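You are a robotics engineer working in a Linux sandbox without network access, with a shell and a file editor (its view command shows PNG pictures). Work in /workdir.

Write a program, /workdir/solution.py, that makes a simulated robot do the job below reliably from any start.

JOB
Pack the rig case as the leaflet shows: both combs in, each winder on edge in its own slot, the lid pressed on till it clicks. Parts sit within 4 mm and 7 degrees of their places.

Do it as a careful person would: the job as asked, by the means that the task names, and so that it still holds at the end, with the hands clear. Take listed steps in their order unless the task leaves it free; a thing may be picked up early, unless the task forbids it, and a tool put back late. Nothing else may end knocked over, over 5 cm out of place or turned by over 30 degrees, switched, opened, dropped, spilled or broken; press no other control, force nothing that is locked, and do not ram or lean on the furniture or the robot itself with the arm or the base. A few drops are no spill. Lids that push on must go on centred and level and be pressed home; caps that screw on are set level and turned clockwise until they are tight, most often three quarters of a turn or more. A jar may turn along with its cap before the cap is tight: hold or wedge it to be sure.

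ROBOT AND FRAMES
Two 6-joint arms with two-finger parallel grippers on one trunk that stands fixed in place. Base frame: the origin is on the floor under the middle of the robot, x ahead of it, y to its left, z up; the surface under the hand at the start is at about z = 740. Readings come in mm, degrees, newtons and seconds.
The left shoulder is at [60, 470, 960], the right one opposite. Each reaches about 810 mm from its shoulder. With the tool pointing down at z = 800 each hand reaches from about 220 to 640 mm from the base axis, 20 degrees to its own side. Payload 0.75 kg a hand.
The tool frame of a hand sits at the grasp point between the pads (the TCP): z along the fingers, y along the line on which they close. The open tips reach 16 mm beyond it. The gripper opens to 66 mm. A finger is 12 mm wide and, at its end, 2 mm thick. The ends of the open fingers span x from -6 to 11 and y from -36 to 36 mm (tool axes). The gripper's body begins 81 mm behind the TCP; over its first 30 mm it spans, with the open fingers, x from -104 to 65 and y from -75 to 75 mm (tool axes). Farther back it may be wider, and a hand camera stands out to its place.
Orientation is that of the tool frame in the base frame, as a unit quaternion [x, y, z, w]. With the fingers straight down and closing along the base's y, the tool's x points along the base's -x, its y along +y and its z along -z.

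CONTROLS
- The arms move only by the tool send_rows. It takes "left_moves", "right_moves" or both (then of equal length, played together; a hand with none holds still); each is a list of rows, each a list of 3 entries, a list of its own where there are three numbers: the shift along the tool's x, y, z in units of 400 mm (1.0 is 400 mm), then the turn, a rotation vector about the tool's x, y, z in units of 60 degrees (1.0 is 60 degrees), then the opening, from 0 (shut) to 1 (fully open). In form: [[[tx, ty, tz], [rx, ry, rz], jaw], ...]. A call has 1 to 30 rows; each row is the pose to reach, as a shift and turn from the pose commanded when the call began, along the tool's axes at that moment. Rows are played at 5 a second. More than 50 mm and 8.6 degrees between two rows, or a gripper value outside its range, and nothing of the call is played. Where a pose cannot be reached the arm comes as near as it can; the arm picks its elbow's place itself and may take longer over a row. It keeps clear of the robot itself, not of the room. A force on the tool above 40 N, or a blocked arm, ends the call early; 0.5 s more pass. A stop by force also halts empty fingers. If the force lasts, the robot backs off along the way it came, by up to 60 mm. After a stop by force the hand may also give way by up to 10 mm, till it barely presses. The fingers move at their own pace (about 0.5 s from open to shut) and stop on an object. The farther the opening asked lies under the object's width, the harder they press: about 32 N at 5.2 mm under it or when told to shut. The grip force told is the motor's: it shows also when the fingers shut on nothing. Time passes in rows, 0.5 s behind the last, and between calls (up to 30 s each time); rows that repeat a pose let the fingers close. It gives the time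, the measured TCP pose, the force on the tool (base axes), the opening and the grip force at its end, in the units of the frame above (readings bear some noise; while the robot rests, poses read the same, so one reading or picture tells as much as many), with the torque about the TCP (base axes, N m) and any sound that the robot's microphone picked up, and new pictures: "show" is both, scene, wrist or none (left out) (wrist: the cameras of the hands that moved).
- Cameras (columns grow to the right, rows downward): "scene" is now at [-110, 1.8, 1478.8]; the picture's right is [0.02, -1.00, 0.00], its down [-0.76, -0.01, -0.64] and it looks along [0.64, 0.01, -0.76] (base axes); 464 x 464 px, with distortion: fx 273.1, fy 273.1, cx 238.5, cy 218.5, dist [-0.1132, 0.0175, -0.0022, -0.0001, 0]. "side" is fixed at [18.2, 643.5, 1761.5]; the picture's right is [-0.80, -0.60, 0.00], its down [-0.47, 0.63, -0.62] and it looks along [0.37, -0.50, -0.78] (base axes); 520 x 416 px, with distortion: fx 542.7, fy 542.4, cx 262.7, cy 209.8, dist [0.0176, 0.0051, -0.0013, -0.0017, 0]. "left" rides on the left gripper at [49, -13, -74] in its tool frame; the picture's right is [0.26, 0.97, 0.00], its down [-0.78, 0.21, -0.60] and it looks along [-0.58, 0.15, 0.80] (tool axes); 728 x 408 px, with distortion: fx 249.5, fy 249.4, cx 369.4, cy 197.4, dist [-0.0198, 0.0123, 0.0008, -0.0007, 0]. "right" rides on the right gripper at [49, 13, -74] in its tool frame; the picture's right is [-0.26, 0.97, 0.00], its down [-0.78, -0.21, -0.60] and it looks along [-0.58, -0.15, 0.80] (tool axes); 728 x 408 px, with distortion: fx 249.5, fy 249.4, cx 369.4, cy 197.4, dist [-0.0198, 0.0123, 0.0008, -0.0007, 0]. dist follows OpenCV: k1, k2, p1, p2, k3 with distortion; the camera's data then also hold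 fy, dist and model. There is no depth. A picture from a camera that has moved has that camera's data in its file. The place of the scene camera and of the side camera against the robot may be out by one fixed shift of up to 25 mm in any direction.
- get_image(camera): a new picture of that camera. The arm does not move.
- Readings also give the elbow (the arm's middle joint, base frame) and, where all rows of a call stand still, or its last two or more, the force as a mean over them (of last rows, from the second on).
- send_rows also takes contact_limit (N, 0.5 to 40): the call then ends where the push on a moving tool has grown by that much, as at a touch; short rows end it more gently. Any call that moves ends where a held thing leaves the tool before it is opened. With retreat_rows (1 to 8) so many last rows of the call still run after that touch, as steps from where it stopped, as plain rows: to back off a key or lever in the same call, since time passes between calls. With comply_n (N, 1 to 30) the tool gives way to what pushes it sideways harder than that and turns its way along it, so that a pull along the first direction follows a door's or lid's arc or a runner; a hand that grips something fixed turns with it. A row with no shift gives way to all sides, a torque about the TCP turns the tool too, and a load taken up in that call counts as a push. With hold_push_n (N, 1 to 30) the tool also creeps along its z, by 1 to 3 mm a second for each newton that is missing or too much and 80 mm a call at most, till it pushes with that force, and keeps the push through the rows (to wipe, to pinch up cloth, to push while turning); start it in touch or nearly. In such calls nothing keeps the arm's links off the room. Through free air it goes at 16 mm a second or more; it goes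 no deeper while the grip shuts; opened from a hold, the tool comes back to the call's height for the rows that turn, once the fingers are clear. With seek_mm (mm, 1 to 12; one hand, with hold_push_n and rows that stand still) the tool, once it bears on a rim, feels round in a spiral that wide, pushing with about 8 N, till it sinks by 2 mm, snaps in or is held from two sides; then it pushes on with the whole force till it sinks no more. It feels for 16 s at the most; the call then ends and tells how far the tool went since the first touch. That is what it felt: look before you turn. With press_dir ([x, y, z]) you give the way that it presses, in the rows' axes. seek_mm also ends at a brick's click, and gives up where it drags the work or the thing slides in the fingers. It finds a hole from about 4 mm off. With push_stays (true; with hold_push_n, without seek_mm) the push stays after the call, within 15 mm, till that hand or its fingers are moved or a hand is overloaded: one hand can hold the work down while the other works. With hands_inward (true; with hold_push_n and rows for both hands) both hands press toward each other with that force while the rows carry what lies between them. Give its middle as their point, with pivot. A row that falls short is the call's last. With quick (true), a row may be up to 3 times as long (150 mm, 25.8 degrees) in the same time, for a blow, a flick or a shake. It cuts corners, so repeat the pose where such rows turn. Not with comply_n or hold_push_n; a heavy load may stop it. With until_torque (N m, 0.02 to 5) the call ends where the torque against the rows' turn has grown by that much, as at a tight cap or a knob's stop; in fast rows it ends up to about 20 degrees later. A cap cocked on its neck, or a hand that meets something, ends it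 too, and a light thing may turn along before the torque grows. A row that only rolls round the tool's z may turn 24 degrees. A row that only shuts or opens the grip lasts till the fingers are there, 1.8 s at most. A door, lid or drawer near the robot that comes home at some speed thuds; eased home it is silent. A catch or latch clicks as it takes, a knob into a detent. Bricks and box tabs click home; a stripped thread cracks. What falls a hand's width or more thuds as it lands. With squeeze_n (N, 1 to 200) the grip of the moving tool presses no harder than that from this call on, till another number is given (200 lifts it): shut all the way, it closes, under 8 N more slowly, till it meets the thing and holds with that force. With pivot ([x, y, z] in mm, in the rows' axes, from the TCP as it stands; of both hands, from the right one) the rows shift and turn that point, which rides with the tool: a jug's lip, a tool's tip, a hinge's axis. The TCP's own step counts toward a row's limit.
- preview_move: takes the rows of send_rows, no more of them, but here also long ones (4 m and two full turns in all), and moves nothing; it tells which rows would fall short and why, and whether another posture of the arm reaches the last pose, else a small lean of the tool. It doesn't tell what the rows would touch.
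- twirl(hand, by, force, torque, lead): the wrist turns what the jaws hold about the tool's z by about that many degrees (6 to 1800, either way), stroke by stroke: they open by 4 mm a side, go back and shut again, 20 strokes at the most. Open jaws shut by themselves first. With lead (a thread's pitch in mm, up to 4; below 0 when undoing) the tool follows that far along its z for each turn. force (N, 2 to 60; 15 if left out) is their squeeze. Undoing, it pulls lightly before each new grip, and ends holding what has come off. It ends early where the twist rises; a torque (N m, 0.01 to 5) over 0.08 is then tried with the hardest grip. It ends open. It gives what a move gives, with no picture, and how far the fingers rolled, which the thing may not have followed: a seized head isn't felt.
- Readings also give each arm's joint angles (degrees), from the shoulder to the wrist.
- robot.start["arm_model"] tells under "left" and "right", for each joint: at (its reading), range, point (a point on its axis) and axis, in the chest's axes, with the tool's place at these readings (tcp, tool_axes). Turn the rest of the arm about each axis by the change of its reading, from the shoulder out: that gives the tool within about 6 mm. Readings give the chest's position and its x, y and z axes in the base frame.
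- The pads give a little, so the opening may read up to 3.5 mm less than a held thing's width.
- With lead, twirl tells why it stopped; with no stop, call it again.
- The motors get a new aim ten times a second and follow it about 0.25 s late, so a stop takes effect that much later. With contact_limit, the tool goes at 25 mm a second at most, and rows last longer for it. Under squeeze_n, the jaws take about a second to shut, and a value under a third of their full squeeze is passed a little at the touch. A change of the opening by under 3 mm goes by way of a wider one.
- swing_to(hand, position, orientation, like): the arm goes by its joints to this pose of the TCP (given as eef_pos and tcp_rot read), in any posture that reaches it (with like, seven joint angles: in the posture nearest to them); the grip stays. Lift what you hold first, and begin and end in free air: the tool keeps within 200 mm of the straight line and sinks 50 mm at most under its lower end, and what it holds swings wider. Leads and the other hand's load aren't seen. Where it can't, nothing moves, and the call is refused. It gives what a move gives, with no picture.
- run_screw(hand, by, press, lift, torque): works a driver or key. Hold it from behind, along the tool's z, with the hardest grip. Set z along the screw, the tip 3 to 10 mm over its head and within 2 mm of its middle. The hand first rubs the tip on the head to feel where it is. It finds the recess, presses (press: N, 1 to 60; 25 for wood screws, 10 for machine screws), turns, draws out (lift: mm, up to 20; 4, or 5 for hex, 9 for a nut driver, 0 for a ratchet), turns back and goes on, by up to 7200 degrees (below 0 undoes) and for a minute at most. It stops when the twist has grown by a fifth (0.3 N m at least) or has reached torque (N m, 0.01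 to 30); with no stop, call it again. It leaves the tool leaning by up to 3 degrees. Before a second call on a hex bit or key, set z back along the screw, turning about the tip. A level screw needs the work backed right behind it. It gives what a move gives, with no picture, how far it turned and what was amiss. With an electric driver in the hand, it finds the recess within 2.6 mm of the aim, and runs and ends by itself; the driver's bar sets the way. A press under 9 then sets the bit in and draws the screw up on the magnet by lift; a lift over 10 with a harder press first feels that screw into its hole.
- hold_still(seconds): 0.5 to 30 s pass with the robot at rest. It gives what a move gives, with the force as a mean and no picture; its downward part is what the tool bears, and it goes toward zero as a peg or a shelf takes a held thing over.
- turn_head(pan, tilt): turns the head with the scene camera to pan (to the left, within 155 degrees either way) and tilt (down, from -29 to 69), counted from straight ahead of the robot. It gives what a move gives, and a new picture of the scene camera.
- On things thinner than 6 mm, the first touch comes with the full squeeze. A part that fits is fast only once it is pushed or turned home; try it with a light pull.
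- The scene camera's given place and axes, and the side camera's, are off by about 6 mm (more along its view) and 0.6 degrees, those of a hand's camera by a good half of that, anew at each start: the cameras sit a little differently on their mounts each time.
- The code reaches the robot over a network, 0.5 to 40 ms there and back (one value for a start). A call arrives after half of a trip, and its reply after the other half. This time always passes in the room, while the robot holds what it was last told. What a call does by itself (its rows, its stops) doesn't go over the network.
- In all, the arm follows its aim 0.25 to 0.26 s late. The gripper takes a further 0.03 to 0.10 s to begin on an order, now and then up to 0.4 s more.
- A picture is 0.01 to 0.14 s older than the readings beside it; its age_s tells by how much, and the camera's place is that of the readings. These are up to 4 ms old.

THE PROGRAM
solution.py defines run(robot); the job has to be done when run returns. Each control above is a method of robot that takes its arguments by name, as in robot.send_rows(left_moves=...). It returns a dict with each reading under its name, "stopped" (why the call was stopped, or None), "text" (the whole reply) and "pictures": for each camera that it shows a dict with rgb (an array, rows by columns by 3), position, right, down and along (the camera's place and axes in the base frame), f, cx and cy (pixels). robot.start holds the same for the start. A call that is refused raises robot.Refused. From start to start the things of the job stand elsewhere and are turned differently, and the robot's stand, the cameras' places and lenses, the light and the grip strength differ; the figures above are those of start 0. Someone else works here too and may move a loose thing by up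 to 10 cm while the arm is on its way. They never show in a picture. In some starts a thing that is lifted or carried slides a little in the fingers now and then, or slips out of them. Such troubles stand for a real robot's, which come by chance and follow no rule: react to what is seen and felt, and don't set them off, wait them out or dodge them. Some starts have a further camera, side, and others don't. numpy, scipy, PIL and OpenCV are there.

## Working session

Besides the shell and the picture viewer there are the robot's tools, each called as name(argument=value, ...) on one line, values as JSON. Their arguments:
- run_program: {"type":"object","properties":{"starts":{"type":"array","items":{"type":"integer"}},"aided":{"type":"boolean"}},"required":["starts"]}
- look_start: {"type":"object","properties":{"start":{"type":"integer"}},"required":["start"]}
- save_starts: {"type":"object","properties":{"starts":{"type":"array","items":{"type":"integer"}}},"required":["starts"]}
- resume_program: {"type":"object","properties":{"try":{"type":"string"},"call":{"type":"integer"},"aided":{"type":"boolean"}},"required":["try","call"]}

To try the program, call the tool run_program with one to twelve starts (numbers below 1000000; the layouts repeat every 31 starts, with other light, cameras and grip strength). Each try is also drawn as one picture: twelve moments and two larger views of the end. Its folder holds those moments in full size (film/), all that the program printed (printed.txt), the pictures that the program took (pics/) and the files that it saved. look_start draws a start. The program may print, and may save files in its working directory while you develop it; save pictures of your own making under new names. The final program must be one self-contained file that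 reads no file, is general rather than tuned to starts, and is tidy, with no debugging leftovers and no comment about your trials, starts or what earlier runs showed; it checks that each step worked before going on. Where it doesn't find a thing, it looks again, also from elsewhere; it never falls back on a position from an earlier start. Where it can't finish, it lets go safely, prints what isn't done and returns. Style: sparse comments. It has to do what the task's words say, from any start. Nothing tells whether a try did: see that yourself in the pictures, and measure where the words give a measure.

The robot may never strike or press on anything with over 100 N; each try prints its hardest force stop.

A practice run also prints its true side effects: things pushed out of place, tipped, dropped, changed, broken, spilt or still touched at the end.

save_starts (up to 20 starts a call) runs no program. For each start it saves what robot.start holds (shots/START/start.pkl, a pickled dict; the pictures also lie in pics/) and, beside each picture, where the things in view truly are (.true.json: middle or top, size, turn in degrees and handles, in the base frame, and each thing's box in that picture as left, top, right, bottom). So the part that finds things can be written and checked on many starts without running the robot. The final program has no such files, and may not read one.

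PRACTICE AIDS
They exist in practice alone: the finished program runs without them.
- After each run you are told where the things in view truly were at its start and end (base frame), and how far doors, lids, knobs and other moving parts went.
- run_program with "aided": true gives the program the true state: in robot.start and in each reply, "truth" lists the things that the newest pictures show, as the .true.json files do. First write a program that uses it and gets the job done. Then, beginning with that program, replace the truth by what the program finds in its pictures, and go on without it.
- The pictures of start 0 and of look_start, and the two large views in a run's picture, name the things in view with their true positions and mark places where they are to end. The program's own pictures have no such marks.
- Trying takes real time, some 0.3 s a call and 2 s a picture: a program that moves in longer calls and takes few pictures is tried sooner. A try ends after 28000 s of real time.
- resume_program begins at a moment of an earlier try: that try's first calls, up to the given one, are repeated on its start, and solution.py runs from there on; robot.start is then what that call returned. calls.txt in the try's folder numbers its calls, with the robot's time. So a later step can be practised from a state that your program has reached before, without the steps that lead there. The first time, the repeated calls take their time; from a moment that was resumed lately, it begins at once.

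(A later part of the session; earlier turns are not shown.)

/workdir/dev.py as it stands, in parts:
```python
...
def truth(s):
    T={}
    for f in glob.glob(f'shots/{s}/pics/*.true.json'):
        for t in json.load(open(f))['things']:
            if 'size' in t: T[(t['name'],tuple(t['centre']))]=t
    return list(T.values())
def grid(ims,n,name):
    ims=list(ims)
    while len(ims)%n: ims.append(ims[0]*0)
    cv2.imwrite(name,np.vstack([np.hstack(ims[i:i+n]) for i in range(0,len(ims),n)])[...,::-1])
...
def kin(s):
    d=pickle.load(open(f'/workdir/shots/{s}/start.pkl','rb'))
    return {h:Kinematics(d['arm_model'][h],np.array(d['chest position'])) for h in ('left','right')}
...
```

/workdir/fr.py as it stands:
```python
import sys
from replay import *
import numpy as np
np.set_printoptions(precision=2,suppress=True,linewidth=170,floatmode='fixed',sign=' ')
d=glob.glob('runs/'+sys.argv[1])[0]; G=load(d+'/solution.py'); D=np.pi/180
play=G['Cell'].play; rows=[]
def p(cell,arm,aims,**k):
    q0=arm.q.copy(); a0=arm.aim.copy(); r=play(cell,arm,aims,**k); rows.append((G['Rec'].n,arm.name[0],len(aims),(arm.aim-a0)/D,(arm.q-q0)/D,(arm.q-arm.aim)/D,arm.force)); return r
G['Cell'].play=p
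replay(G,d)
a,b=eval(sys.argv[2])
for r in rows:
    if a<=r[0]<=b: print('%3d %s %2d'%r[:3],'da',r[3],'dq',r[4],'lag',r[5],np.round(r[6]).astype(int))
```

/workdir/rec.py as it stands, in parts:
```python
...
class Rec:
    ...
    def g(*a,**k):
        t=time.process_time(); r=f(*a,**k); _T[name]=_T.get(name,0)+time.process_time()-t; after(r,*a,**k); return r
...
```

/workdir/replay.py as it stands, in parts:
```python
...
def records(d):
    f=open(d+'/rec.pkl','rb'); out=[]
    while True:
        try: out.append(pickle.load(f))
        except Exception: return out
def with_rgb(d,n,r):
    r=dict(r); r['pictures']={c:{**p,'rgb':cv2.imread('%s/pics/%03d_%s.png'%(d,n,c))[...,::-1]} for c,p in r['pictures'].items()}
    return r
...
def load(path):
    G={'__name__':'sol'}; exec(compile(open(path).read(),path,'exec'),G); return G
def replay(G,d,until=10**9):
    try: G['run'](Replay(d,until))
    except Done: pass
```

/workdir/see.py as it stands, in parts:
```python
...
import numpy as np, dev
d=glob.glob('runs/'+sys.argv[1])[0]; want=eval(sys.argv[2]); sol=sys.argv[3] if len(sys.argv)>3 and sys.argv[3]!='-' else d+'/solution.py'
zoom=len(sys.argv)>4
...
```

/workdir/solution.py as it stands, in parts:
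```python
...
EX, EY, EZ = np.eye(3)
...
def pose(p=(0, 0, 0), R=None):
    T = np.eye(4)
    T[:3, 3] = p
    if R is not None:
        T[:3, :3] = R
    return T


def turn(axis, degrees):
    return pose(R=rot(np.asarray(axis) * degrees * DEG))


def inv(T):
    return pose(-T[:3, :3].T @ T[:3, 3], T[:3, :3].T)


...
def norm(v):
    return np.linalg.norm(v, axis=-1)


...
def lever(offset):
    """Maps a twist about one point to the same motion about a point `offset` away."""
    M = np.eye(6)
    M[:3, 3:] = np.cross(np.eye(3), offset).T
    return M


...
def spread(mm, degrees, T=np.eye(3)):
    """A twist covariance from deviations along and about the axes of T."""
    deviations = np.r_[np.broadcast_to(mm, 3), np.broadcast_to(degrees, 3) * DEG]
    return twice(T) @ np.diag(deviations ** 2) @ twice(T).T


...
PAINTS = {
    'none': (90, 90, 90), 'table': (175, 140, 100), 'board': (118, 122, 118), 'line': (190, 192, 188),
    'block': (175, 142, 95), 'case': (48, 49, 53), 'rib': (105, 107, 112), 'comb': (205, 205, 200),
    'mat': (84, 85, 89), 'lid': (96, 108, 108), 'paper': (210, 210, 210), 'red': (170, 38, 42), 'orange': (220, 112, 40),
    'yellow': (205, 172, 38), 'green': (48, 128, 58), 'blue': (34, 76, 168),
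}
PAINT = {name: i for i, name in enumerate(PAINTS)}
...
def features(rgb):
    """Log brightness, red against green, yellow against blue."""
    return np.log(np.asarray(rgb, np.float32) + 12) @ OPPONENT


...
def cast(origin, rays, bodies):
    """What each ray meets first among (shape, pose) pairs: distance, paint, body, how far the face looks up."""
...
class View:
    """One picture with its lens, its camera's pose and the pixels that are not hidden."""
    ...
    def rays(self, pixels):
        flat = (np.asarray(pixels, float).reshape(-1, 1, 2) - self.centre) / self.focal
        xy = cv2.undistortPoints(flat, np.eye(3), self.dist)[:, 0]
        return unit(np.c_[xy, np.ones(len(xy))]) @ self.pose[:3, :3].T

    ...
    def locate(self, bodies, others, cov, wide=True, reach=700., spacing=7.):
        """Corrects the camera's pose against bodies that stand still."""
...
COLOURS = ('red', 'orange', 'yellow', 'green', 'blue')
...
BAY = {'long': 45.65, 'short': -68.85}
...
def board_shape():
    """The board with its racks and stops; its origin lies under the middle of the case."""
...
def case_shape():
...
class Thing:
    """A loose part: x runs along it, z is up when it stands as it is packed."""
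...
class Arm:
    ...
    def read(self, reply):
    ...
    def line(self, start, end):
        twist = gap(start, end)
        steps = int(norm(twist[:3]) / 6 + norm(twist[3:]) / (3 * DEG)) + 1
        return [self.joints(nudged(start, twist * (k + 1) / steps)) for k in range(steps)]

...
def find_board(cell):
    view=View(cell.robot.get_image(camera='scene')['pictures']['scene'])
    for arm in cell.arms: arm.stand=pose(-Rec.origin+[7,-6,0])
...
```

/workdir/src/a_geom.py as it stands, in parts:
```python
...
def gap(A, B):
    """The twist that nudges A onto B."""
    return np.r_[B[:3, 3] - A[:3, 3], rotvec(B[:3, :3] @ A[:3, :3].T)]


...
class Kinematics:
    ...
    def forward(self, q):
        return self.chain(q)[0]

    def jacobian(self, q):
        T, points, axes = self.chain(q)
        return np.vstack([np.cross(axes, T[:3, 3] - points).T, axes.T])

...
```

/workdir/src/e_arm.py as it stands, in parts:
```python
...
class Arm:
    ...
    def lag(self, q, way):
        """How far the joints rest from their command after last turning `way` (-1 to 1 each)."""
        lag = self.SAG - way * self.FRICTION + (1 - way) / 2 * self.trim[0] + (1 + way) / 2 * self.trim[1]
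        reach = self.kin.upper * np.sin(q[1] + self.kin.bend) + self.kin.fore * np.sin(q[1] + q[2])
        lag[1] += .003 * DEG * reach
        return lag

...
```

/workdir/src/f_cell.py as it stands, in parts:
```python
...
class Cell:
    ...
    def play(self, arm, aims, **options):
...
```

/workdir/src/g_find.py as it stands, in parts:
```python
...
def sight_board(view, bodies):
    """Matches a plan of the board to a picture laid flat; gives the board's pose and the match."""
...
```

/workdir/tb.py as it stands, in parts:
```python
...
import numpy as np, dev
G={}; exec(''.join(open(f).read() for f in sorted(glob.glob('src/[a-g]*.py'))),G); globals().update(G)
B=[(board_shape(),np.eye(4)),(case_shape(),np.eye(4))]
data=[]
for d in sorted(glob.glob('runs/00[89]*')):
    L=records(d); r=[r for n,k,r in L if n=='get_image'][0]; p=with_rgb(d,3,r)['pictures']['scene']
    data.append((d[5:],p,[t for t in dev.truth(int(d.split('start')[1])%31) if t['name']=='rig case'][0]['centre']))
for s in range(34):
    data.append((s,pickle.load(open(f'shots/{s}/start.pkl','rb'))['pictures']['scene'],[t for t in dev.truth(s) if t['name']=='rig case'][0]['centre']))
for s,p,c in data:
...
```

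```bash
cd /workdir && export OMP_NUM_THREADS=1 && cat > mkds.py <<'E'
# builds ds/*.pkl : located views (picture, pose, clear) + truth
import sys,pickle,glob,time
from replay import *
import numpy as np, dev
G0={}; exec(''.join(open(f).read() for f in sorted(glob.glob('src/[a-g]*.py'))),G0); globals().update(G0)
B=[(board_shape(),np.eye(4)),(case_shape(),np.eye(4))]
os.makedirs('ds',exist_ok=True)
def scene(p):
    v=View(p); m,T=sight_board(v,B); v.pose=inv(T)@v.pose
    L=lever(v.pose[:3,3]); v.pose=v.locate(B,[],L@spread([8,8,12],[1,1,1.5])@L.T,reach=2000.,spacing=3.).pose
    return v
def pk(v): return dict(rgb=v.rgb.astype(np.uint8),f=v.focal[0],fy=v.focal[1],cx=v.centre[0],cy=v.centre[1],dist=v.dist,position=v.pose[:3,3],right=v.pose[:3,0],down=v.pose[:3,1],along=v.pose[:3,2],clear=v.clear)
def tr(s):
    T=dev.truth(s%31); o=np.array([t for t in T if t['name']=='rig case'][0]['centre'])-[0,0,12]
    return [dict(name=t['name'],centre=np.array(t['centre'])-o,yaw=t['yaw'],tilt=t['tilt'],size=t['size']) for t in T]
for d in sorted(glob.glob('runs/00[89]*')):
    if d.endswith('008_start7'): continue
    L=records(d); r=[r for n,k,r in L if n=='get_image'][0]; V=[scene(with_rgb(d,3,r)['pictures']['scene'])]
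    G=load(d+'/solution.py'); G['HOOK']=lambda k,v,*a: k=='look' and V.append(v)
    replay(G,d,22); s=int(d.split('start')[1])
    pickle.dump(([pk(v) for v in V],tr(s)),open(f'ds/r{s}.pkl','wb'))
for s in range(34):
    v=scene(pickle.load(open(f'shots/{s}/start.pkl','rb'))['pictures']['scene'])
    pickle.dump(([pk(v)],tr(s)),open(f'ds/s{s}.pkl','wb'))
E
python3 mkds.py; cat > dsl.py <<'E'
import sys,pickle,glob,time,cv2
import numpy as np, dev
exec(''.join(open(f).read() for f in sorted(glob.glob('/workdir/src/[a-g]*.py'))))
B=[(board_shape(),np.eye(4)),(case_shape(),np.eye(4))]
def loadds(n):
    P,T=pickle.load(open(f'/workdir/ds/{n}.pkl','rb')); V=[View(p) for p in P]
    for v,p in zip(V,P): v.clear=p['clear']
    return V,T
def mkthings(): return [Thing('comb','comb') for _ in BAY]+[Thing(k,c) for k in BAY for c in COLOURS]+[Thing('lid','blue')]
def truethings(T):
    th=mkthings(); pool=list(T)
    for x in th:
        c=[t for t in pool if x.name in t['name']]
        if not c: continue
        t=c[0]; pool=[p for p in pool if p is not t]; x.t=t
        x.pose=pose(t['centre'])@turn(EZ,t['yaw']+90*(x.kind=='comb'))@turn(EX,t['tilt'] if t['tilt']>25 else 0)
    return [x for x in th if x.pose is not None]
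E
cat > /tmp/c.py <<'E'
exec(open('/workdir/dsl.py').read())
ims=[]
for names,sel in ((['r7','r19','r22','r30'],slice(1,None)),(['r7','r19','r22','r30']+['s%d'%i for i in range(34)],slice(0,1))):
  im=np.full((700,700,3),255,np.uint8); im2=np.full((300,700,3),255,np.uint8)
  for k in np.arange(-2,2.1,.5):
      cv2.line(im,(int(300+k*190),0),(int(300+k*190),700),(200,200,200) if k else (0,0,0)); cv2.line(im,(0,int(400-k*190)),(700,int(400-k*190)),(200,200,200) if k else (0,0,0))
      cv2.line(im2,(int(400+k*250),0),(int(400+k*250),700),(200,200,200) if k else (0,0,0))
  for n in names:
    V,T=loadds(n); th=truethings(T)
    for v in V[sel]:
        px=np.argwhere(v.clear)[::(7 if len(names)<5 else 1),::-1]; dep,paint,own,up=cast(v.pose[:3,3],v.rays(px),B+[t.body for t in th])
        F=v.features[px[:,1],px[:,0]]; ref=np.median(F[paint==PAINT['board']],0); F=F-ref
        P=v.pose[:3,3]+v.rays(px)*np.minimum(dep,1e4)[:,None]
        for name in ('table','board','block','comb')+COLOURS:
            i=np.flatnonzero((paint==PAINT[name])&(abs(P[:,0]+25)<195)&(abs(P[:,1])<400)); i=i[np.random.permutation(len(i))[:150 if len(names)<5 else 60]]
            col=(0,0,0) if name=='comb' else (255,0,255) if name=='table' else (0,200,200) if name=='block' else PAINTS[name]
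            im[np.clip(400-F[i,2]*190,0,699).astype(int),np.clip(300+F[i,1]*190,0,699).astype(int)]=col
            if name in('comb','board','table'): im2[np.clip(290-norm(F[i,1:])*300,0,299).astype(int),np.clip(400+F[i,0]*250,0,699).astype(int)]=col if name!='board' else (0,160,0)
  ims.append(np.vstack([im,im2]))
dev.grid(ims,2,'/workdir/v/a.png')
E
PYTHONPATH=. python3 /tmp/c.py
```

```text
Traceback (most recent call last):
  File "/tmp/c.py", line 1, in <module>
    exec(open('/workdir/dsl.py').read())
    ~~~~^^^^^^^^^^^^^^^^^^^^^^^^^^^^^^^^
  File "<string>", line 1, in <module>
ModuleNotFoundError: No module named 'cv2'
```

View /workdir/v/a.png

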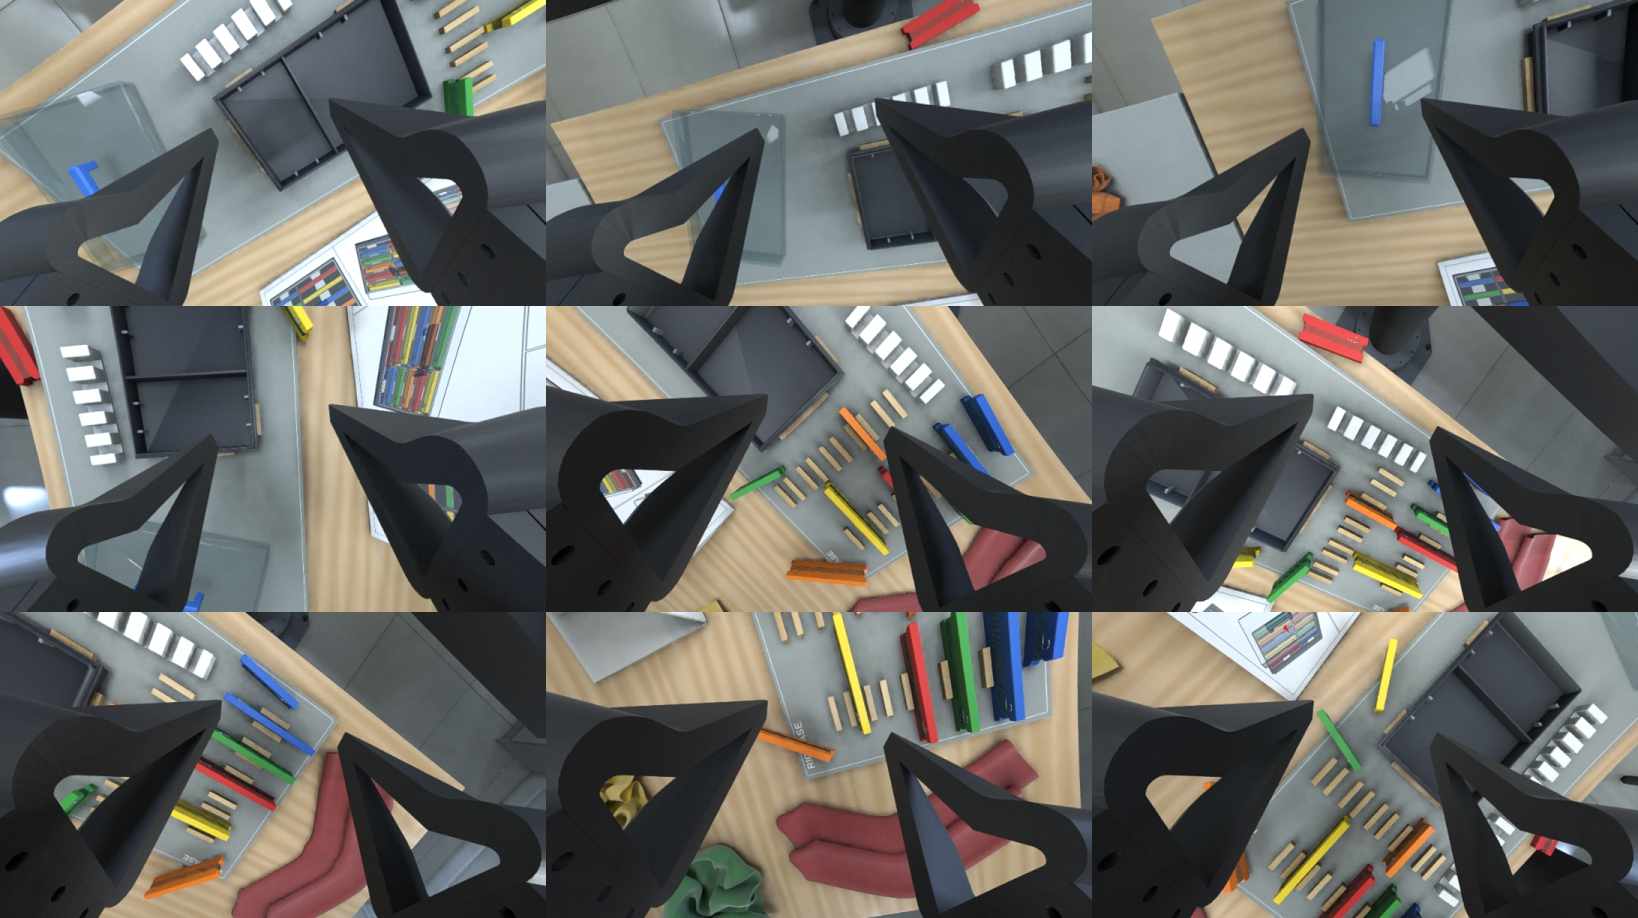

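```bash
cd /workdir && export OMP_NUM_THREADS=1 && sed -i '1i import sys; sys.path.insert(0,"/workdir")' dsl.py && rm -f v/a.png && python3 /tmp/c.py
```

```text
(no output)
```

View /workdir/v/a.png

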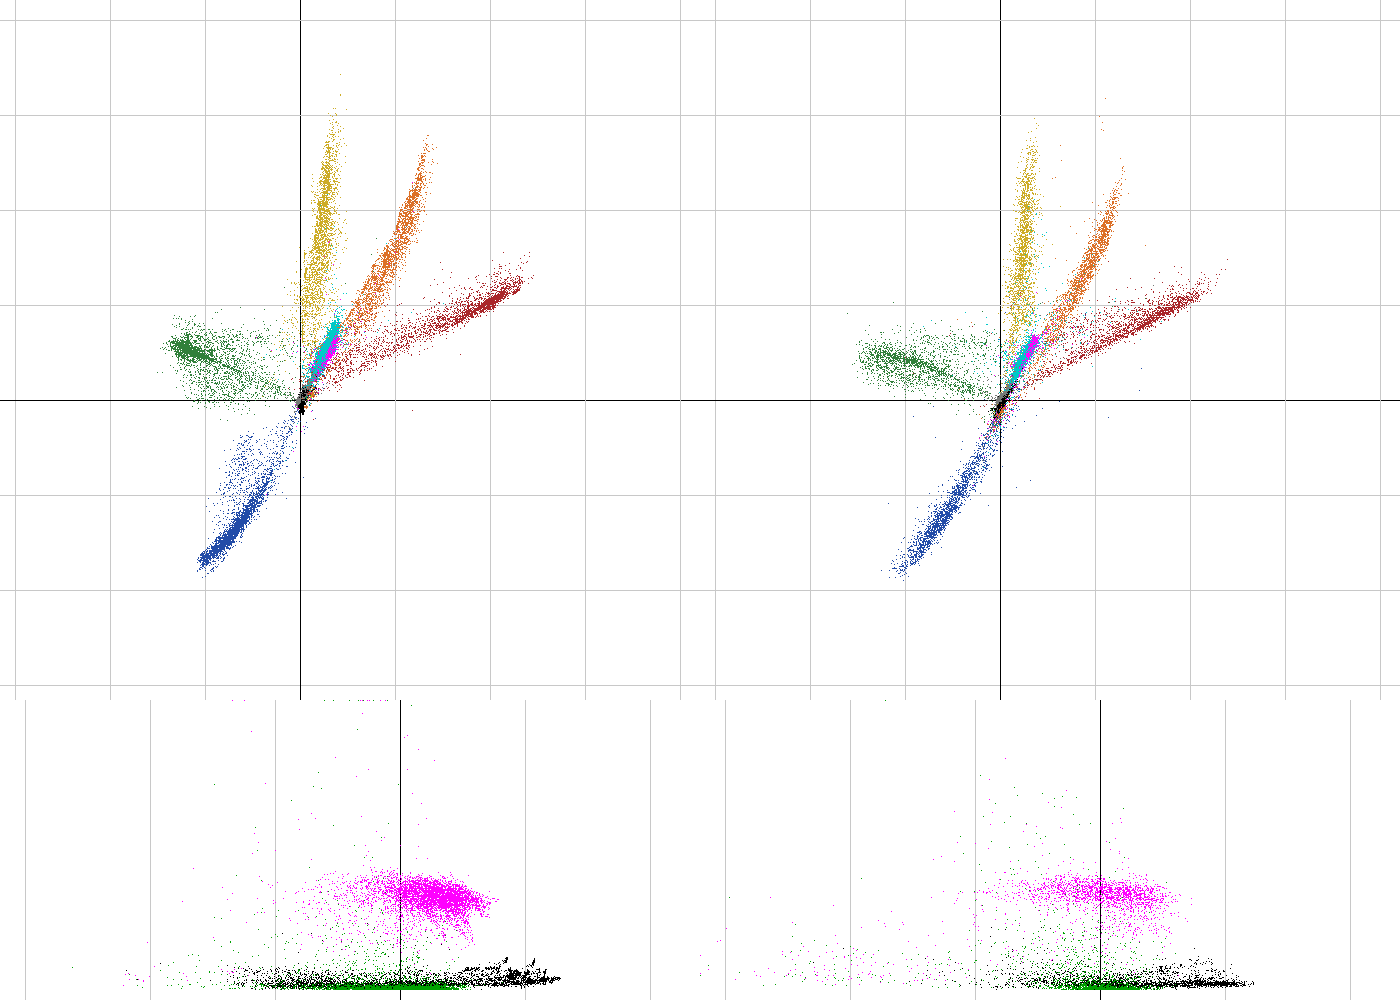

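```bash
cd /workdir && tail -5 runs/009_start7/calls.txt | cut -c1-200; tail -32 runs/009_start7/log.txt | cut -c1-120 | grep -v look
cat > solution.py <<'E'
import numpy as np
from scipy.spatial.transform import Rotation as Rot
def run(robot):
    S=[robot.start]
    def go(d,jaw,n,**k):
        R=Rot.from_quat(S[0]['right_tcp_rot']).as_matrix()
        if 'hold_push_n' in k: k['press_dir']=(R.T@[0,0,-1]).tolist()
        r=S[0]=robot.send_rows(right_moves=[[(R.T@d*(i+1)/n/400).tolist(),[0,0,0],jaw] for i in range(n)],show='wrist',**k)
        t=[(t['centre'],t['tilt']) for t in r.get('truth',[]) if t['name']=='case lid']
        print(r['t'],r['right_eef_pos'],r['right_ft_force'],r['right_grip_width'],r['stopped'],t,[l for l in r['text'].split('\n') if not l.startswith(('left','right_','chest','head','t:'))][:3],[k for k in r if not k.startswith(('left','right','chest','head'))])
        return r
    go([0,0,0],.4,1)
    go([0,0,-52],.4,12)
    go([0,0,0],0,1)
    for i in range(12):
        r=go([0,0,-4],0,3)
        if 'click' in r['text'] or r['stopped'] or r['right_ft_force'][2]>33: break
    print(r['text'][-400:])
E
```

```text
232 353.1 s send_rows
233 354.0 s send_rows
234 354.9 s send_rows
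235 356.7 s send_rows
236 357.8 s send_rows
[218 332s] follow case False 0 0.0 moved [0. 0. 0. 0. 0. 0.] est-true [-0. -0.1 -11.4] yaw -90.0 tilt 0.0/0
[218 332s] follow lid True 96 0.78 moved [-0.1 0.3 0.6 -0. 0.2 0. ] est-true [-0.6 -1. -0.8] yaw 0.2 tilt 0.8/1
[218 332s]  p 8.4 f -1.9 1 off [-1.6 3.1 11.6 0.1 -0.8 0.2]
[220 337s] follow case False 0 0.0 moved [0. 0. 0. 0. 0. 0.] est-true [-0. -0.1 -11.4] yaw -90.0 tilt 0.0/0
[220 337s] follow lid True 101 0.78 moved [0. -0. -0.1 0. -0.1 -0.2] est-true [0.2 -1.9 -0.8] yaw 0.1 tilt 1.5/1
[220 337s]  p 14.4 f -0.2 2 off [0.3 4.2 16.6 0.6 -1.4 0. ]
[222 343s] follow case False 0 0.0 moved [0. 0. 0. 0. 0. 0.] est-true [-0. -0.1 -11.4] yaw -90.0 tilt 0.0/0
[222 343s] follow lid True 105 0.78 moved [-0. -0.1 -0. -0.1 -0. -0.1] est-true [-0.1 -1.1 -0.4] yaw -0.1 tilt 1.2/1
[222 343s]  p 10.8 f -0.5 3 off [-0.1 3. 12. 0.3 -1.1 -0.2]
[223 344s] move right err [0.2 -1.3 -7.1 -0.6 -0.2 -0.1] dq*10 [0.5 2.3 6.7 -4.3 -6.8 -2.4] q [41. 61. 36. 32. 60. 116.]
[224 345s] follow case False 0 0.0 moved [0. 0. 0. 0. 0. 0.] est-true [-0. -0.1 -11.4] yaw -90.0 tilt 0.0/0
[224 345s] follow lid True 86 0.74 moved [0. 0. -0. 0.3 0.1 -0.1] est-true [-0.4 -2. -0.9] yaw -0.1 tilt 0.3/1
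[225 347s]  aligned 15 off [-0.1 -1.3 19.2 -0.4 0.1 -0.2]
[226 347s] follow case False 0 0.0 moved [0. 0. 0. 0. 0. 0.] est-true [-0. -0.1 -11.4] yaw -90.0 tilt 0.0/0
[226 347s] follow lid True 92 0.76 moved [-0. 0. -0.1 0.1 -0. -0. ] est-true [-0.3 -1.5 -1.1] yaw -0.2 tilt 0.2/1
[226 347s]  p 0.0 f 1.7 0 off [-0.3 -1.4 18.3 -0.2 0.1 -0.2]
[227 348s]  p 1.4 f 2.1 0 off [-0.4 -1.1 16.2 -0.2 0.1 -0.3]
[228 349s]  p 0.0 f 1.3 0 off [-1.1 -0.2 11.2 -0.2 -0. -0.3]
[229 350s]  p 0.9 f 2.4 0 off [-1.5 -0. 8.6 -0.2 -0.1 -0.2]
[230 351s]  p 0.0 f 1.0 0 off [-1.8 -0.6 6.1 -0.2 0.1 -0.1]
[231 352s]  p 0.0 f 1.1 0 off [0.3 0.5 4.1 -0.3 0.2 0. ]
[232 353s]  p 1.3 f 2.3 0 off [0.5 0.2 1.9 -0.4 0.4 0. ]
[233 354s]  p 3.1 f 4.9 0 off [0.9 0.5 1.5 -0.3 0.4 -0.1]
[236 358s] follow lid True 77 0.84 moved [-0.7 -1.5 -1.5 -0.2 -1.5 0.2] est-true [0.1 -1.1 -0.4] yaw 0.1 tilt 1.3/0
[236 358s]  released 0 off [0.2 -1. 0. -0.5 -1.1 0.1]
```

resume_program(try="009_start7", call=236, aided=true)

```text
start 7: the program ran to its end; ended at 377 s after 15 calls; force stops 0; side effects: rig case lid is still touched; picture: runs/010_start7/film.png
truly, at the start (base frame, mm): slotted comb middle [442.0, -105.0, 760.0], turned -91.0 degrees; long red winder middle [474.0, 357.0, 767.0], turned -90.0 degrees; long yellow winder middle [520.0, 357.0, 767.0], turned -90.0 degrees; long blue winder middle [382.0, 357.0, 767.0], turned -90.0 degrees; long orange winder middle [641.0, 344.0, 767.0], turned 22.0 degrees; long green winder middle [428.0, 357.0, 767.0], turned -90.0 degrees; slotted comb middle [346.0, -2.0, 760.0], turned 34.0 degrees; short blue winder middle [621.0, 127.0, 767.0], turned 61.0 degrees; short green winder middle [636.0, 233.0, 767.0], turned 57.0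 degrees; short orange winder middle [462.0, 235.0, 767.0], turned -90.0 degrees; short red winder middle [335.0, 313.0, 767.0], turned 60.0 degrees; short yellow winder middle [508.0, 235.0, 767.0], turned -90.0 degrees; case lid middle [492.0, -249.0, 777.0], turned -177.0 degrees; case kit board middle [482.0, 45.0, 750.0], turned -90.0 degrees; rig case middle [507.0, 45.0, 764.0], turned -90.0 degrees
truly, at the end (base frame, mm): slotted comb middle [508.0, -24.0, 764.0], turned -90.0 degrees; long red winder middle [474.0, 357.0, 767.0], turned -90.0 degrees; long yellow winder middle [520.0, 357.0, 767.0], turned -90.0 degrees; long blue winder middle [508.0, 91.0, 774.0], turned 90.0 degrees; long orange winder middle [641.0, 344.0, 767.0], turned 22.0 degrees; long green winder middle [560.0, 91.0, 774.0], turned 90.0 degrees; slotted comb middle [508.0, 91.0, 764.0], turned -90.0 degrees; short blue winder middle [621.0, 127.0, 767.0], turned 61.0 degrees; short green winder middle [636.0, 233.0, 767.0], turned 57.0 degrees; short orange winder middle [508.0, -21.0, 774.0], turned 89.0 degrees; short red winder middle [534.0, -21.0, 774.0], turned 89.0 degrees; short yellow winder middle [508.0, 235.0, 767.0], turned -90.0 degrees; case lid middle [507.0, 46.0, 795.0], turned -90.0 degrees; rig case middle [507.0, 46.0, 764.0], turned -90.0 degrees; case kit board middle [482.0, 45.0, 750.0], turned -90.0 degrees; case leaflet middle [794.0, 22.0, 873.0], turned -87.0 degrees
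, 0)] ["right joints allow a turn about the tool's z of: [60.0, -280.0]"] ['stopped', 'text', 't', 'truth', 'pictures']
366.2 [511.9, 42.3, 833.5] [0.1, -0.3, 4.3] 0.0 None [([507.0, 45.0, 796.0], 0)] ["right joints allow a turn about the tool's z of: [60.0, -280.0]"] ['stopped', 'text', 't', 'truth', 'pictures']
367.3 [512.7, 42.9, 832.7] [-8.2, -7.0, 5.4] 0.0 None [([508.0, 46.0, 796.0], 0)] ["right joints allow a turn about the tool's z of: [60.0, -280.0]"] ['stopped', 'text', 't', 'truth', 'pictures']
368.5 [512.9, 43.7, 832.1] [-2.7, -4.3, 9.1] 0.0 None [([508.0, 46.0, 796.0], 0)] ["right joints allow a turn about the tool's z of: [60.0, -280.0]"] ['stopped', 'text', 't', 'truth', 'pictures']
369.6 [514.0, 43.7, 828.7] [0.2, -1.3, 6.7] 0.0 None [([507.0, 45.0, 796.0], 0)] ["right joints allow a turn about the tool's z of: [60.0, -280.0]"] ['stopped', 'text', 't', 'truth', 'pictures']
370.8 [515.2, 43.9, 827.4] [7.2, 5.3, 7.2] 0.0 None [([507.0, 46.0, 796.0], 0)] ["right joints allow a turn about the tool's z of: [60.0, -280.0]"] ['stopped', 'text', 't', 'truth', 'pictures']
371.9 [515.6, 44.6, 826.7] [0.6, -1.3, 9.7] 0.0 None [([507.0, 46.0, 796.0], 0)] ["right joints allow a turn about the tool's z of: [60.0, -280.0]"] ['stopped', 'text', 't', 'truth', 'pictures']
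373.1 [516.0, 45.0, 826.3] [-7.0, -8.2, 11.6] 0.0 None [([507.0, 46.0, 796.0], 0)] ["right joints allow a turn about the tool's z of: [60.0, -280.0]"] ['stopped', 'text', 't', 'truth', 'pictures']
374.2 [517.2, 45.4, 824.9] [0.4, -1.7, 11.1] 0.0 None [([507.0, 46.0, 796.0], 0)] ["right joints allow a turn about the tool's z of: [60.0, -280.0]"] ['stopped', 'text', 't', 'truth', 'pictures']
375.4 [517.9, 45.8, 824.6] [6.7, 3.9, 13.3] 0.0 None [([507.0, 46.0, 796.0], 0)] ["right joints allow a turn about the tool's z of: [60.0, -280.0]"] ['stopped', 'text', 't', 'truth', 'pictures']
376.5 [519.2, 45.4, 822.6] [0.0, -2.3, 14.5] 0.0 None [([507.0, 46.0, 795.0], 0)] ["right joints allow a turn about the tool's z of: [60.0, -280.0]", 'heard: snap'] ['stopped', 'text', 't', 'heard', 'truth', 'pictures']

right_ft_torque: [-0.31, 0.28, 0.18]
right_grip_width: 0.0
right_grip_force: 19.5
right_joint angles: [40.4, 65.5, 0.0, 35.5, 36.3, 53.5, 110.5]
right_elbow: [287.0, -277.0, 1029.9]
right joints allow a turn about the tool's z of: [60.0, -280.0]
chest position: [-0.4, -0.1, 960.0]
chest axes: [[1.0, 0.0, 0.0002], [0.0, 1.0, 0.0001], [-0.0002, -0.0001, 1.0]]
head pan, tilt: [2.4, 45.0]
heard: snap
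```

```bash
cd /workdir && export OMP_NUM_THREADS=1
python3 fr.py 009_start7 "(66,75)"; python3 fr.py 009_start7 "(100,110)"; python3 fr.py 009_start7 "(126,135)"
```

```text
 66 r  4 da [ 0.29  1.22  0.59 -1.01 -2.06  1.31] dq [ 0.07  1.29 -0.27 -0.82 -1.41  1.09] lag [-0.13  0.16  0.73  0.09 -0.13  0.05] [ 2  0  3]
 67 r  1 da [ 0.00  0.00  0.00  0.00  0.00  0.00] dq [ 0.01  0.02  0.02 -0.02 -0.04 -0.03] lag [-0.12  0.17  0.75  0.06 -0.17  0.01] [ 2  1  3]
 68 r  2 da [ 0.01 -0.90  2.07 -0.28 -1.07  0.55] dq [-0.01 -0.01  1.68 -0.20 -0.93  0.48] lag [-0.13  1.06  0.36  0.15 -0.03 -0.06] [ 6  7  1]
 69 r  2 da [-0.05  1.52 -1.50  0.01 -0.04 -0.04] dq [-0.01  0.59 -0.46 -0.03 -0.15  0.01] lag [-0.09  0.13  1.41  0.11 -0.14 -0.00] [-10 -14   2]
 70 r  2 da [-0.02  0.48 -0.25 -0.05 -0.22  0.09] dq [ 0.01  0.67 -0.55  0.01 -0.06  0.02] lag [-0.06  0.32  1.11  0.17  0.02 -0.07] [ -9 -14   3]
 71 r  2 da [ 0.08  0.36 -0.01 -0.11 -0.29  0.25] dq [ 0.01  0.54 -0.43 -0.08 -0.16  0.17] lag [-0.13  0.50  0.68  0.20  0.15 -0.15] [-11 -15   3]
 72 r  2 da [-0.01 -0.73  1.76 -0.26 -0.95  0.48] dq [ 0.09 -0.00  0.92 -0.31 -0.87  0.52] lag [-0.02  1.23 -0.16  0.16  0.22 -0.11] [ 7  8  1]
 73 r  2 da [-0.19  0.02  0.20 -0.01 -0.27 -0.09] dq [-0.04  0.01  0.39 -0.12 -0.31  0.01] lag [ 0.12  1.21  0.03  0.04  0.19 -0.01] [  6  10   1]
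 74 r  2 da [-0.03  0.92 -1.20  0.08  0.24 -0.16] dq [-0.01  0.08 -0.27  0.03 -0.06  0.03] lag [ 0.13  0.37  0.96 -0.01 -0.12  0.17] [-12 -15   3]
 75 r  2 da [-0.02  0.11  0.02 -0.03 -0.13  0.04] dq [ 0.00  0.30 -0.38  0.07  0.01  0.02] lag [ 0.16  0.55  0.56  0.10  0.02  0.16] [-12 -16   3]
100 l  4 da [ 0.46  0.93  2.45 -1.35 -2.75  2.00] dq [ 0.17  0.89  2.03 -1.23 -2.58  1.38] lag [-0.16  0.65 -0.47  0.65  0.53 -0.51] [ 0  0  4]
101 l  1 da [ 0.00  0.00  0.00  0.00  0.00  0.00] dq [ 0.01  0.06  0.16 -0.08 -0.14  0.11] lag [-0.15  0.71 -0.31  0.58  0.39 -0.41] [ 7 -4  4]
102 l  2 da [-0.32  0.12  0.45 -0.05 -0.65 -0.03] dq [-0.01 -0.07  0.95 -0.48 -0.87  0.38] lag [ 0.16  0.53  0.18  0.15  0.17  0.01] [ 8 -3  3]
103 l  2 da [ 0.03  0.34  0.02 -0.07 -0.30  0.20] dq [ 0.00  0.30 -0.05 -0.02 -0.25  0.10] lag [ 0.12  0.49  0.11  0.21  0.23 -0.09] [-2  1  5]
104 l  2 da [-0.02  0.33  0.03 -0.07 -0.33  0.15] dq [-0.01  0.29  0.06 -0.07 -0.32  0.12] lag [ 0.14  0.45  0.15  0.20  0.24 -0.12] [ 0  0  5]
105 l  2 da [-0.01  0.31  0.07 -0.07 -0.35  0.17] dq [ 0.02  0.17  0.08 -0.16 -0.40  0.29] lag [ 0.17  0.31  0.15  0.11  0.19  0.00] [ 6 -3  4]
106 l  2 da [ 0.02  0.15  0.39 -0.11 -0.48  0.29] dq [-0.02  0.20  0.13 -0.09 -0.32  0.18] lag [ 0.12  0.36 -0.11  0.12  0.34 -0.10] [ 5 -2  3]
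107 l  2 da [ 0.24  0.27  0.15 -0.12 -0.28  0.44] dq [ 0.03  0.23  0.39 -0.09 -0.38  0.42] lag [-0.08  0.32  0.12  0.16  0.24 -0.12] [-4  3  3]
108 l  2 da [-0.10  0.51 -0.02 -0.08 -0.48  0.14] dq [ 0.04  0.45  0.11 -0.09 -0.36  0.23] lag [ 0.06  0.26  0.25  0.16  0.35 -0.03] [-4  2  4]
109 l  2 da [-0.10  0.48  0.22 -0.14 -0.67  0.26] dq [ 0.02  0.52  0.07 -0.14 -0.66  0.16] lag [ 0.17  0.30  0.10  0.15  0.36 -0.13] [ 1  0  4]
110 l  2 da [-0.02  0.16  0.01 -0.03 -0.16  0.07] dq [-0.01  0.11  0.01 -0.07 -0.19  0.13] lag [ 0.18  0.25  0.10  0.11  0.33 -0.07] [-1  1  6]
126 l  4 da [ 0.17  1.36  2.04 -0.55 -2.46  1.40] dq [-0.01  1.70  0.91 -0.63 -2.10  1.21] lag [ 0.04  0.44 -0.04  0.08  0.44  0.07] [-2  1  3]
127 l  1 da [ 0.00  0.00  0.00  0.00  0.00  0.00] dq [-0.01  0.01  0.05  0.04 -0.03 -0.01] lag [ 0.03  0.45  0.02  0.12  0.41  0.06] [-2  0  4]
128 l  2 da [ 0.18  1.27 -2.16  0.11  0.90 -0.12] dq [ 0.02  1.05 -1.16 -0.00  0.26  0.02] lag [-0.12  0.23  1.01  0.01 -0.23  0.20] [-18  11   1]
129 l  2 da [ 0.05  0.46 -0.19 -0.05 -0.24  0.14] dq [ 0.05  0.49 -0.33 -0.01  0.08 -0.01] lag [-0.13  0.26  0.88  0.05  0.09  0.05] [-16  11   2]
130 l  2 da [-0.01  0.35  0.02 -0.06 -0.36  0.11] dq [ 0.02  0.49 -0.22 -0.02 -0.01  0.12] lag [-0.10  0.41  0.63  0.09  0.45  0.06] [-15  10   3]
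131 l  2 da [ 0.03  0.39 -0.05 -0.06 -0.31  0.15] dq [ 0.02  0.34 -0.22 -0.07 -0.45  0.08] lag [-0.11  0.35  0.47  0.08  0.30 -0.01] [-8  4  3]
132 l  2 da [-0.01 -0.90  1.59 -0.11 -0.66  0.23] dq [ 0.02 -0.01  0.86 -0.05 -0.51  0.24] lag [-0.07  1.24 -0.26  0.13  0.45  0.01] [10 -6  2]
133 l  2 da [-0.25  0.44  0.77 -0.17 -1.22  0.17] dq [ 0.01  0.01  0.65 -0.17 -1.10  0.16] lag [ 0.20  0.81 -0.38  0.13  0.58  0.00] [ 6 -3  3]
134 l  2 da [-0.05  1.05 -0.64 -0.07 -0.41  0.10] dq [-0.04  0.68 -0.04 -0.09 -0.45  0.12] lag [ 0.20  0.43  0.21  0.11  0.54  0.03] [-9  5  4]
135 l  2 da [ 0.05  0.32  0.01 -0.06 -0.30  0.16] dq [-0.00  0.20  0.04 -0.10 -0.42  0.20] lag [ 0.16  0.32  0.24  0.07  0.41  0.07] [-4  2  4]
```

```bash
cd /workdir && export OMP_NUM_THREADS=1 && cat > lagdata.py <<'E'
import sys,pickle
from replay import *
import numpy as np
out=[]
for d in sorted(glob.glob('runs/'+sys.argv[1])):
    G=load(d+'/solution.py'); play=G['Cell'].play
    def p(cell,arm,aims,**k):
        q0=arm.q.copy(); a0=arm.aim.copy(); r=play(cell,arm,aims,**k)
        w=np.r_[r[arm.name+'_ft_force'],np.array(r[arm.name+'_ft_torque'])*1000]; J=arm.kin.jacobian(arm.q)
        out.append(dict(run=d[5:],n=G['Rec'].n,arm=arm.name,aims=np.array(aims),a0=a0,a=arm.aim.copy(),q0=q0,q=arm.q.copy(),J=J,w=w,tau=J.T@w/1000,load=arm.load and arm.load.kind,ok=arm.in_step)); return r
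    G['Cell'].play=p
    replay(G,d)
pickle.dump(out,open('lag.pkl','wb'))
E
python3 lagdata.py '009*'; cat > /tmp/l.py <<'E'
import sys; sys.path.insert(0,'/workdir')
import pickle,numpy as np,cv2,dev
L=pickle.load(open('/workdir/lag.pkl','rb')); D=np.pi/180
ims=[]
keys=sorted({(l['run'],l['arm']) for l in L}); cols=[(200,0,0),(0,140,0),(0,0,220),(0,0,0),(220,140,0),(180,0,180)]
for j in range(6):
    im=np.full((400,480,3),255,np.uint8); x=np.array([(l['q']-l['a'])[j]/D for l in L]); y=np.array([l['tau'][j] for l in L]); g=np.array([l['J'][2,j]/1000 for l in L])
    A=np.c_[y,g,np.ones(len(y))]; c=np.linalg.lstsq(A,x,rcond=None)[0]; print(j,c,'kp',-1/c[0]/D,'res',np.std(x-A@c))
    x=x-A[:,1:]@c[1:]
    sx,sy=np.percentile(abs(x),99.5),np.percentile(abs(y),99.5)
    for l,a,b in zip(L,x,y): cv2.circle(im,(int(240+a/sx*220),int(200-b/sy*180)),1,cols[keys.index((l['run'],l['arm']))],-1)
    cv2.putText(im,'j%d x+-%.2f y+-%.2f'%(j,sx,sy),(5,15),0,.5,(0,0,0)); ims.append(im)
dev.grid(ims,3,'/workdir/v/a.png')
E
python3 /tmp/l.py
```

```text
0 [ 0.01  0.   -0.01] kp -5923.281776411358 res 0.1439519420523001
1 [0.16 0.28 1.15] kp -360.20420776025725 res 0.9080970433641069
2 [ 0.12 -1.02 -0.  ] kp -461.5974397016194 res 0.41077921095831244
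3 [ 0.12 -2.24 -0.01] kp -462.98010042552005 res 0.2470806719253882
4 [-0.   -0.79  0.07] kp 12347.868167935116 res 0.3428593693138851
5 [ 0.87  0.   -0.02] kp -66.20956533820515 res 0.3030549833911752
```

View /workdir/v/a.png

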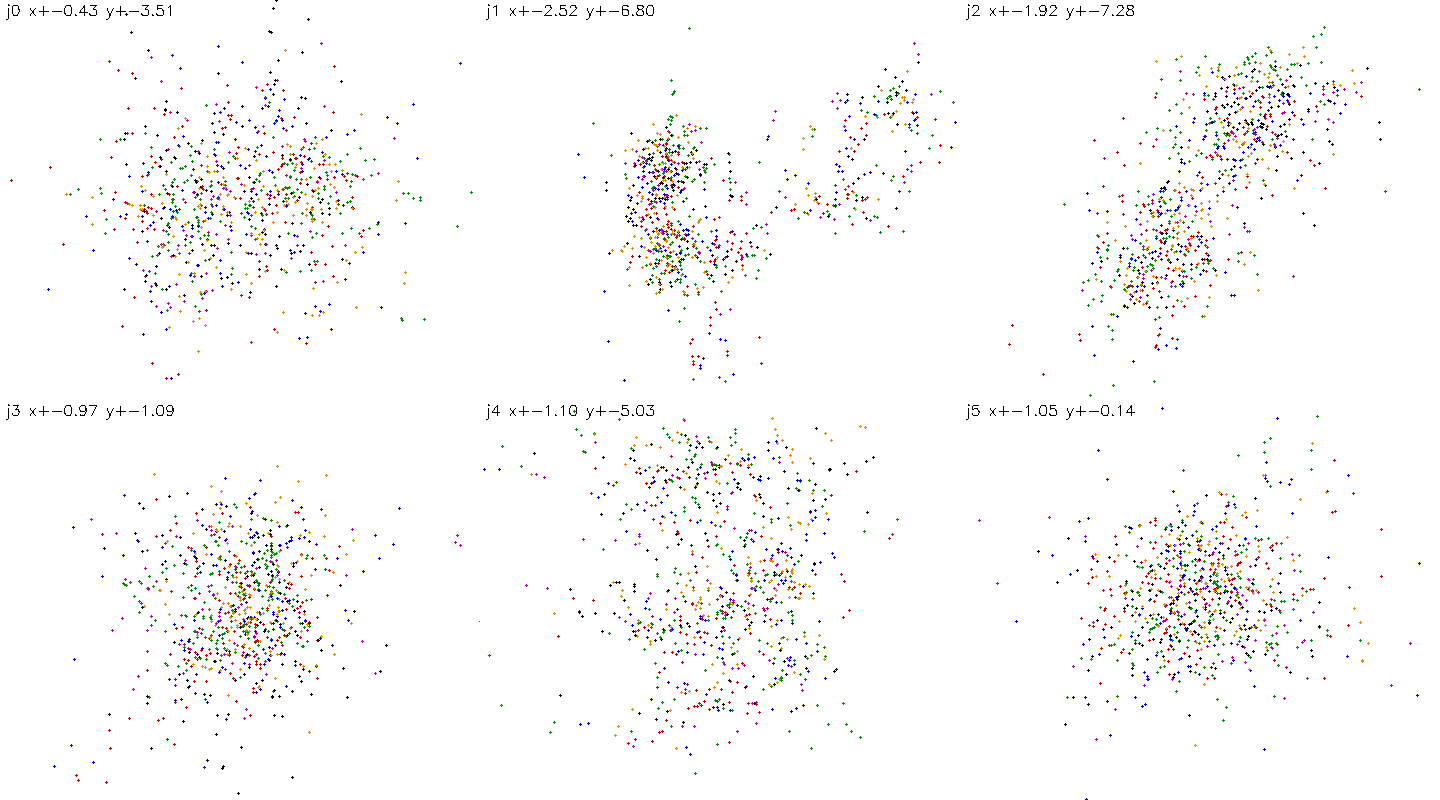

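```bash
cd /workdir && export OMP_NUM_THREADS=1 && cat > lagfit.py <<'E'
import sys; sys.path.insert(0,'/workdir')
import pickle,numpy as np,dev
from dev import *
from scipy.optimize import least_squares
L=pickle.load(open('/workdir/lag.pkl','rb')); D=np.pi/180; K=kin(0)
seqs=[];cur=[]
for i,l in enumerate(L):
    k=K[l['arm']]; g=gap(k.forward(l['a0']),k.forward(l['a'])); l['g']=g
    pure=norm(g[3:])<1e-5 and len(l['aims'])<11
    if pure and l['w'][2]<5.5:
        cur.append(l)
    else:
        if len(cur)>1: seqs.append(cur)
        cur=[l] if not pure and len(l['aims'])!=20 else []
seqs=[s for s in seqs if norm(s[0]['g'][3:])>1e-5 and s[0]['g'][2]<-3]
N=sum(norm(l['g'][:3])>.1 for s in seqs for l in s[1:]); print(len(seqs),N)
def frame(l):
    a=l['q'][0]; return np.array([[np.cos(a),np.sin(a),0],[-np.sin(a),np.cos(a),0],[0,0,1]])
def res(p,mode):
    F=abs(p[:6])*D; out=[]
    for s in seqs:
        way=np.clip((s[0]['q']-s[0]['q0'])/(.1*D),-1,1); pend=np.zeros(6)
        for l in s:
            J=l['J']; W=np.diag([1,1,1]+[300]*3); Jw=W@J; keep=np.eye(6)-np.linalg.solve(Jw.T@Jw+p[6]**2*np.eye(6),Jw.T@Jw)
            da=l['a']-l['a0']; dq=l['q']-l['q0']
            if l is s[0]: pend=keep@(l['aims'][-1]-l['aims'][-2])*p[7] if len(l['aims'])>1 else pend; continue
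            if norm(l['g'][:3])<.1: continue
            new=keep@(pend+da); da=da+pend-new; pend=new
            lead=way*F+da; pred=lead-np.clip(lead,-F,F)
            out.append(frame(l)@(J@(dq-pred))[:3])
            way=np.clip(way+(da-dq)/F+dq*(da*dq>0)/(.1*D),-1,1) if mode==0 else np.clip(lead/F,-1,1) if mode==1 else np.clip(way+(da-dq)/F+dq/(p[8]*D),-1,1) if mode==2 else np.clip(np.clip(lead/F,-1,1)+dq/(p[8]*D),-1,1)
    return np.array(out)
print('now',res(np.r_[.11,1.3,.45,.18,.24,.22,0,0],0).std(0),'none',res(np.r_[[1e-4]*6,0,0],0).std(0))
for mode in (0,1,2,3):
  for lam in (0,1):
    r=least_squares(lambda p:(res(p*np.r_[[1]*6,lam,1,1],mode)*[1,1,.4]).ravel(),np.r_[.11,1,.3,.1,.1,.1,20,1,.2],loss='soft_l1',f_scale=.4,diff_step=.02)
    e=res(r.x*np.r_[[1]*6,lam,1,1],mode); print(mode,lam,r.x,e.std(0),np.median(abs(e),0))
E
python3 lagfit.py
```

```text
109 268
now [0.95 0.47 1.67] none [1.43 1.34 2.05]
0 0 [  0.13   0.84   0.42   0.18   0.31  -2.88  20.   394.67   0.2 ] [0.9  0.43 1.6 ] [0.58 0.23 0.96]
0 1 [ 0.13  0.91  0.37  0.15  0.28  5.1  20.2  -3.39  0.2 ] [0.83 0.43 1.58] [0.51 0.23 0.86]
1 0 [ 0.13 21.03  0.38  0.14  0.25  6.41 20.   13.83  0.2 ] [0.87 0.43 1.45] [0.55 0.23 0.93]
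1 1 [   0.14 1047.33    0.27    0.1     0.2   -42.15   33.72    3.41    0.2 ] [0.86 0.43 1.46] [0.51 0.22 0.89]
2 0 [ 0.15  1.73  0.39  0.17  0.26 37.79 20.   -2.56  0.52] [0.87 0.49 1.48] [0.54 0.23 0.93]
2 1 [  0.16   1.64   0.31   0.11   0.22 140.04  28.35   1.65   0.57] [0.85 0.48 1.47] [0.5  0.22 0.82]
3 0 [  0.13   5.53   0.38   0.14   0.25   4.7   20.   422.82   4.83] [0.87 0.43 1.46] [0.56 0.23 0.95]
3 1 [ 0.13  1.73  0.31  0.14  0.24 19.7  27.35 -1.49  1.53] [0.85 0.43 1.48] [0.5  0.23 0.86]
```

```bash
cd /workdir && export OMP_NUM_THREADS=1 && sed '/^print(.now/,$d' lagfit.py > /tmp/lf.py && cat >> /tmp/lf.py <<'E'
F=np.r_[.13,1.5,.38,.14,.25,.22]*D
rows=[]
for s in seqs:
    way=np.clip((s[0]['q']-s[0]['q0'])/(.1*D),-1,1); prev=None
    for l in s[1:]:
        if norm(l['g'][:3])<.1: continue
        J=l['J']; da=l['a']-l['a0']; dq=l['q']-l['q0']; lead=way*F+da; pred=lead-np.clip(lead,-F,F); w2=np.clip(lead/F,-1,1)
        f=lambda x:frame(l)@(J@x)[:3]
        cur=dict(e=f(dq-pred),c=f(da),p=f(pred),dw=w2-way,n=len(l['aims']),eq=(dq-pred)/D,q2=l['q'][2]/D); way=w2
        if prev: rows.append((cur,prev))
        prev=cur
for ax in range(3):
    y=np.array([c['e'][ax] for c,p in rows]); A=np.array([[p['e'][ax],p['c'][ax],p['p'][ax],c['c'][ax],c['p'][ax],c['c'][2],1] for c,p in rows])
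    k=np.linalg.lstsq(A,y,rcond=None)[0]; print(ax,'prev e,c,p | c,p,cz,1',k,y.std().round(2),(y-A@k).std().round(2))
q=[(c,p) for c,p in rows if abs(c['dw'][[1,2,4]]).max()<.1 and abs(p['dw'][[1,2,4]]).max()<.1]; print(len(q),'steady',np.std([c['e'] for c,p in q],0),np.std([c['eq'] for c,p in q],0))
q=[(c,p) for c,p in rows if abs(c['dw'][[1,2,4]]).max()>.5]; print(len(q),'reversal',np.std([c['e'] for c,p in q],0),np.std([c['eq'] for c,p in q],0))
print(np.corrcoef(np.array([c['eq'] for c,p in rows]).T))
E
python3 /tmp/lf.py
```

```text
109 268
0 prev e,c,p | c,p,cz,1 [-0.16  0.09  0.06  0.1  -0.27  0.07  0.24] 0.83 0.73
1 prev e,c,p | c,p,cz,1 [ 0.03  0.06  0.17  0.06 -0.23 -0.01 -0.03] 0.4 0.38
2 prev e,c,p | c,p,cz,1 [-0.33  0.09 -0.05  0.1  -0.28  0.1   0.11] 1.41 1.25
56 steady [0.63 0.38 1.25] [0.04 0.12 0.17 0.08 0.12 0.1 ]
99 reversal [0.95 0.41 1.51] [0.04 0.16 0.27 0.11 0.13 0.13]
[[ 1.   -0.06  0.04 -0.08  0.07  0.03]
 [-0.06  1.   -0.48 -0.05  0.13 -0.07]
 [ 0.04 -0.48  1.   -0.13 -0.56  0.19]
 [-0.08 -0.05 -0.13  1.    0.2  -0.44]
 [ 0.07  0.13 -0.56  0.2   1.   -0.13]
 [ 0.03 -0.07  0.19 -0.44 -0.13  1.  ]]
```

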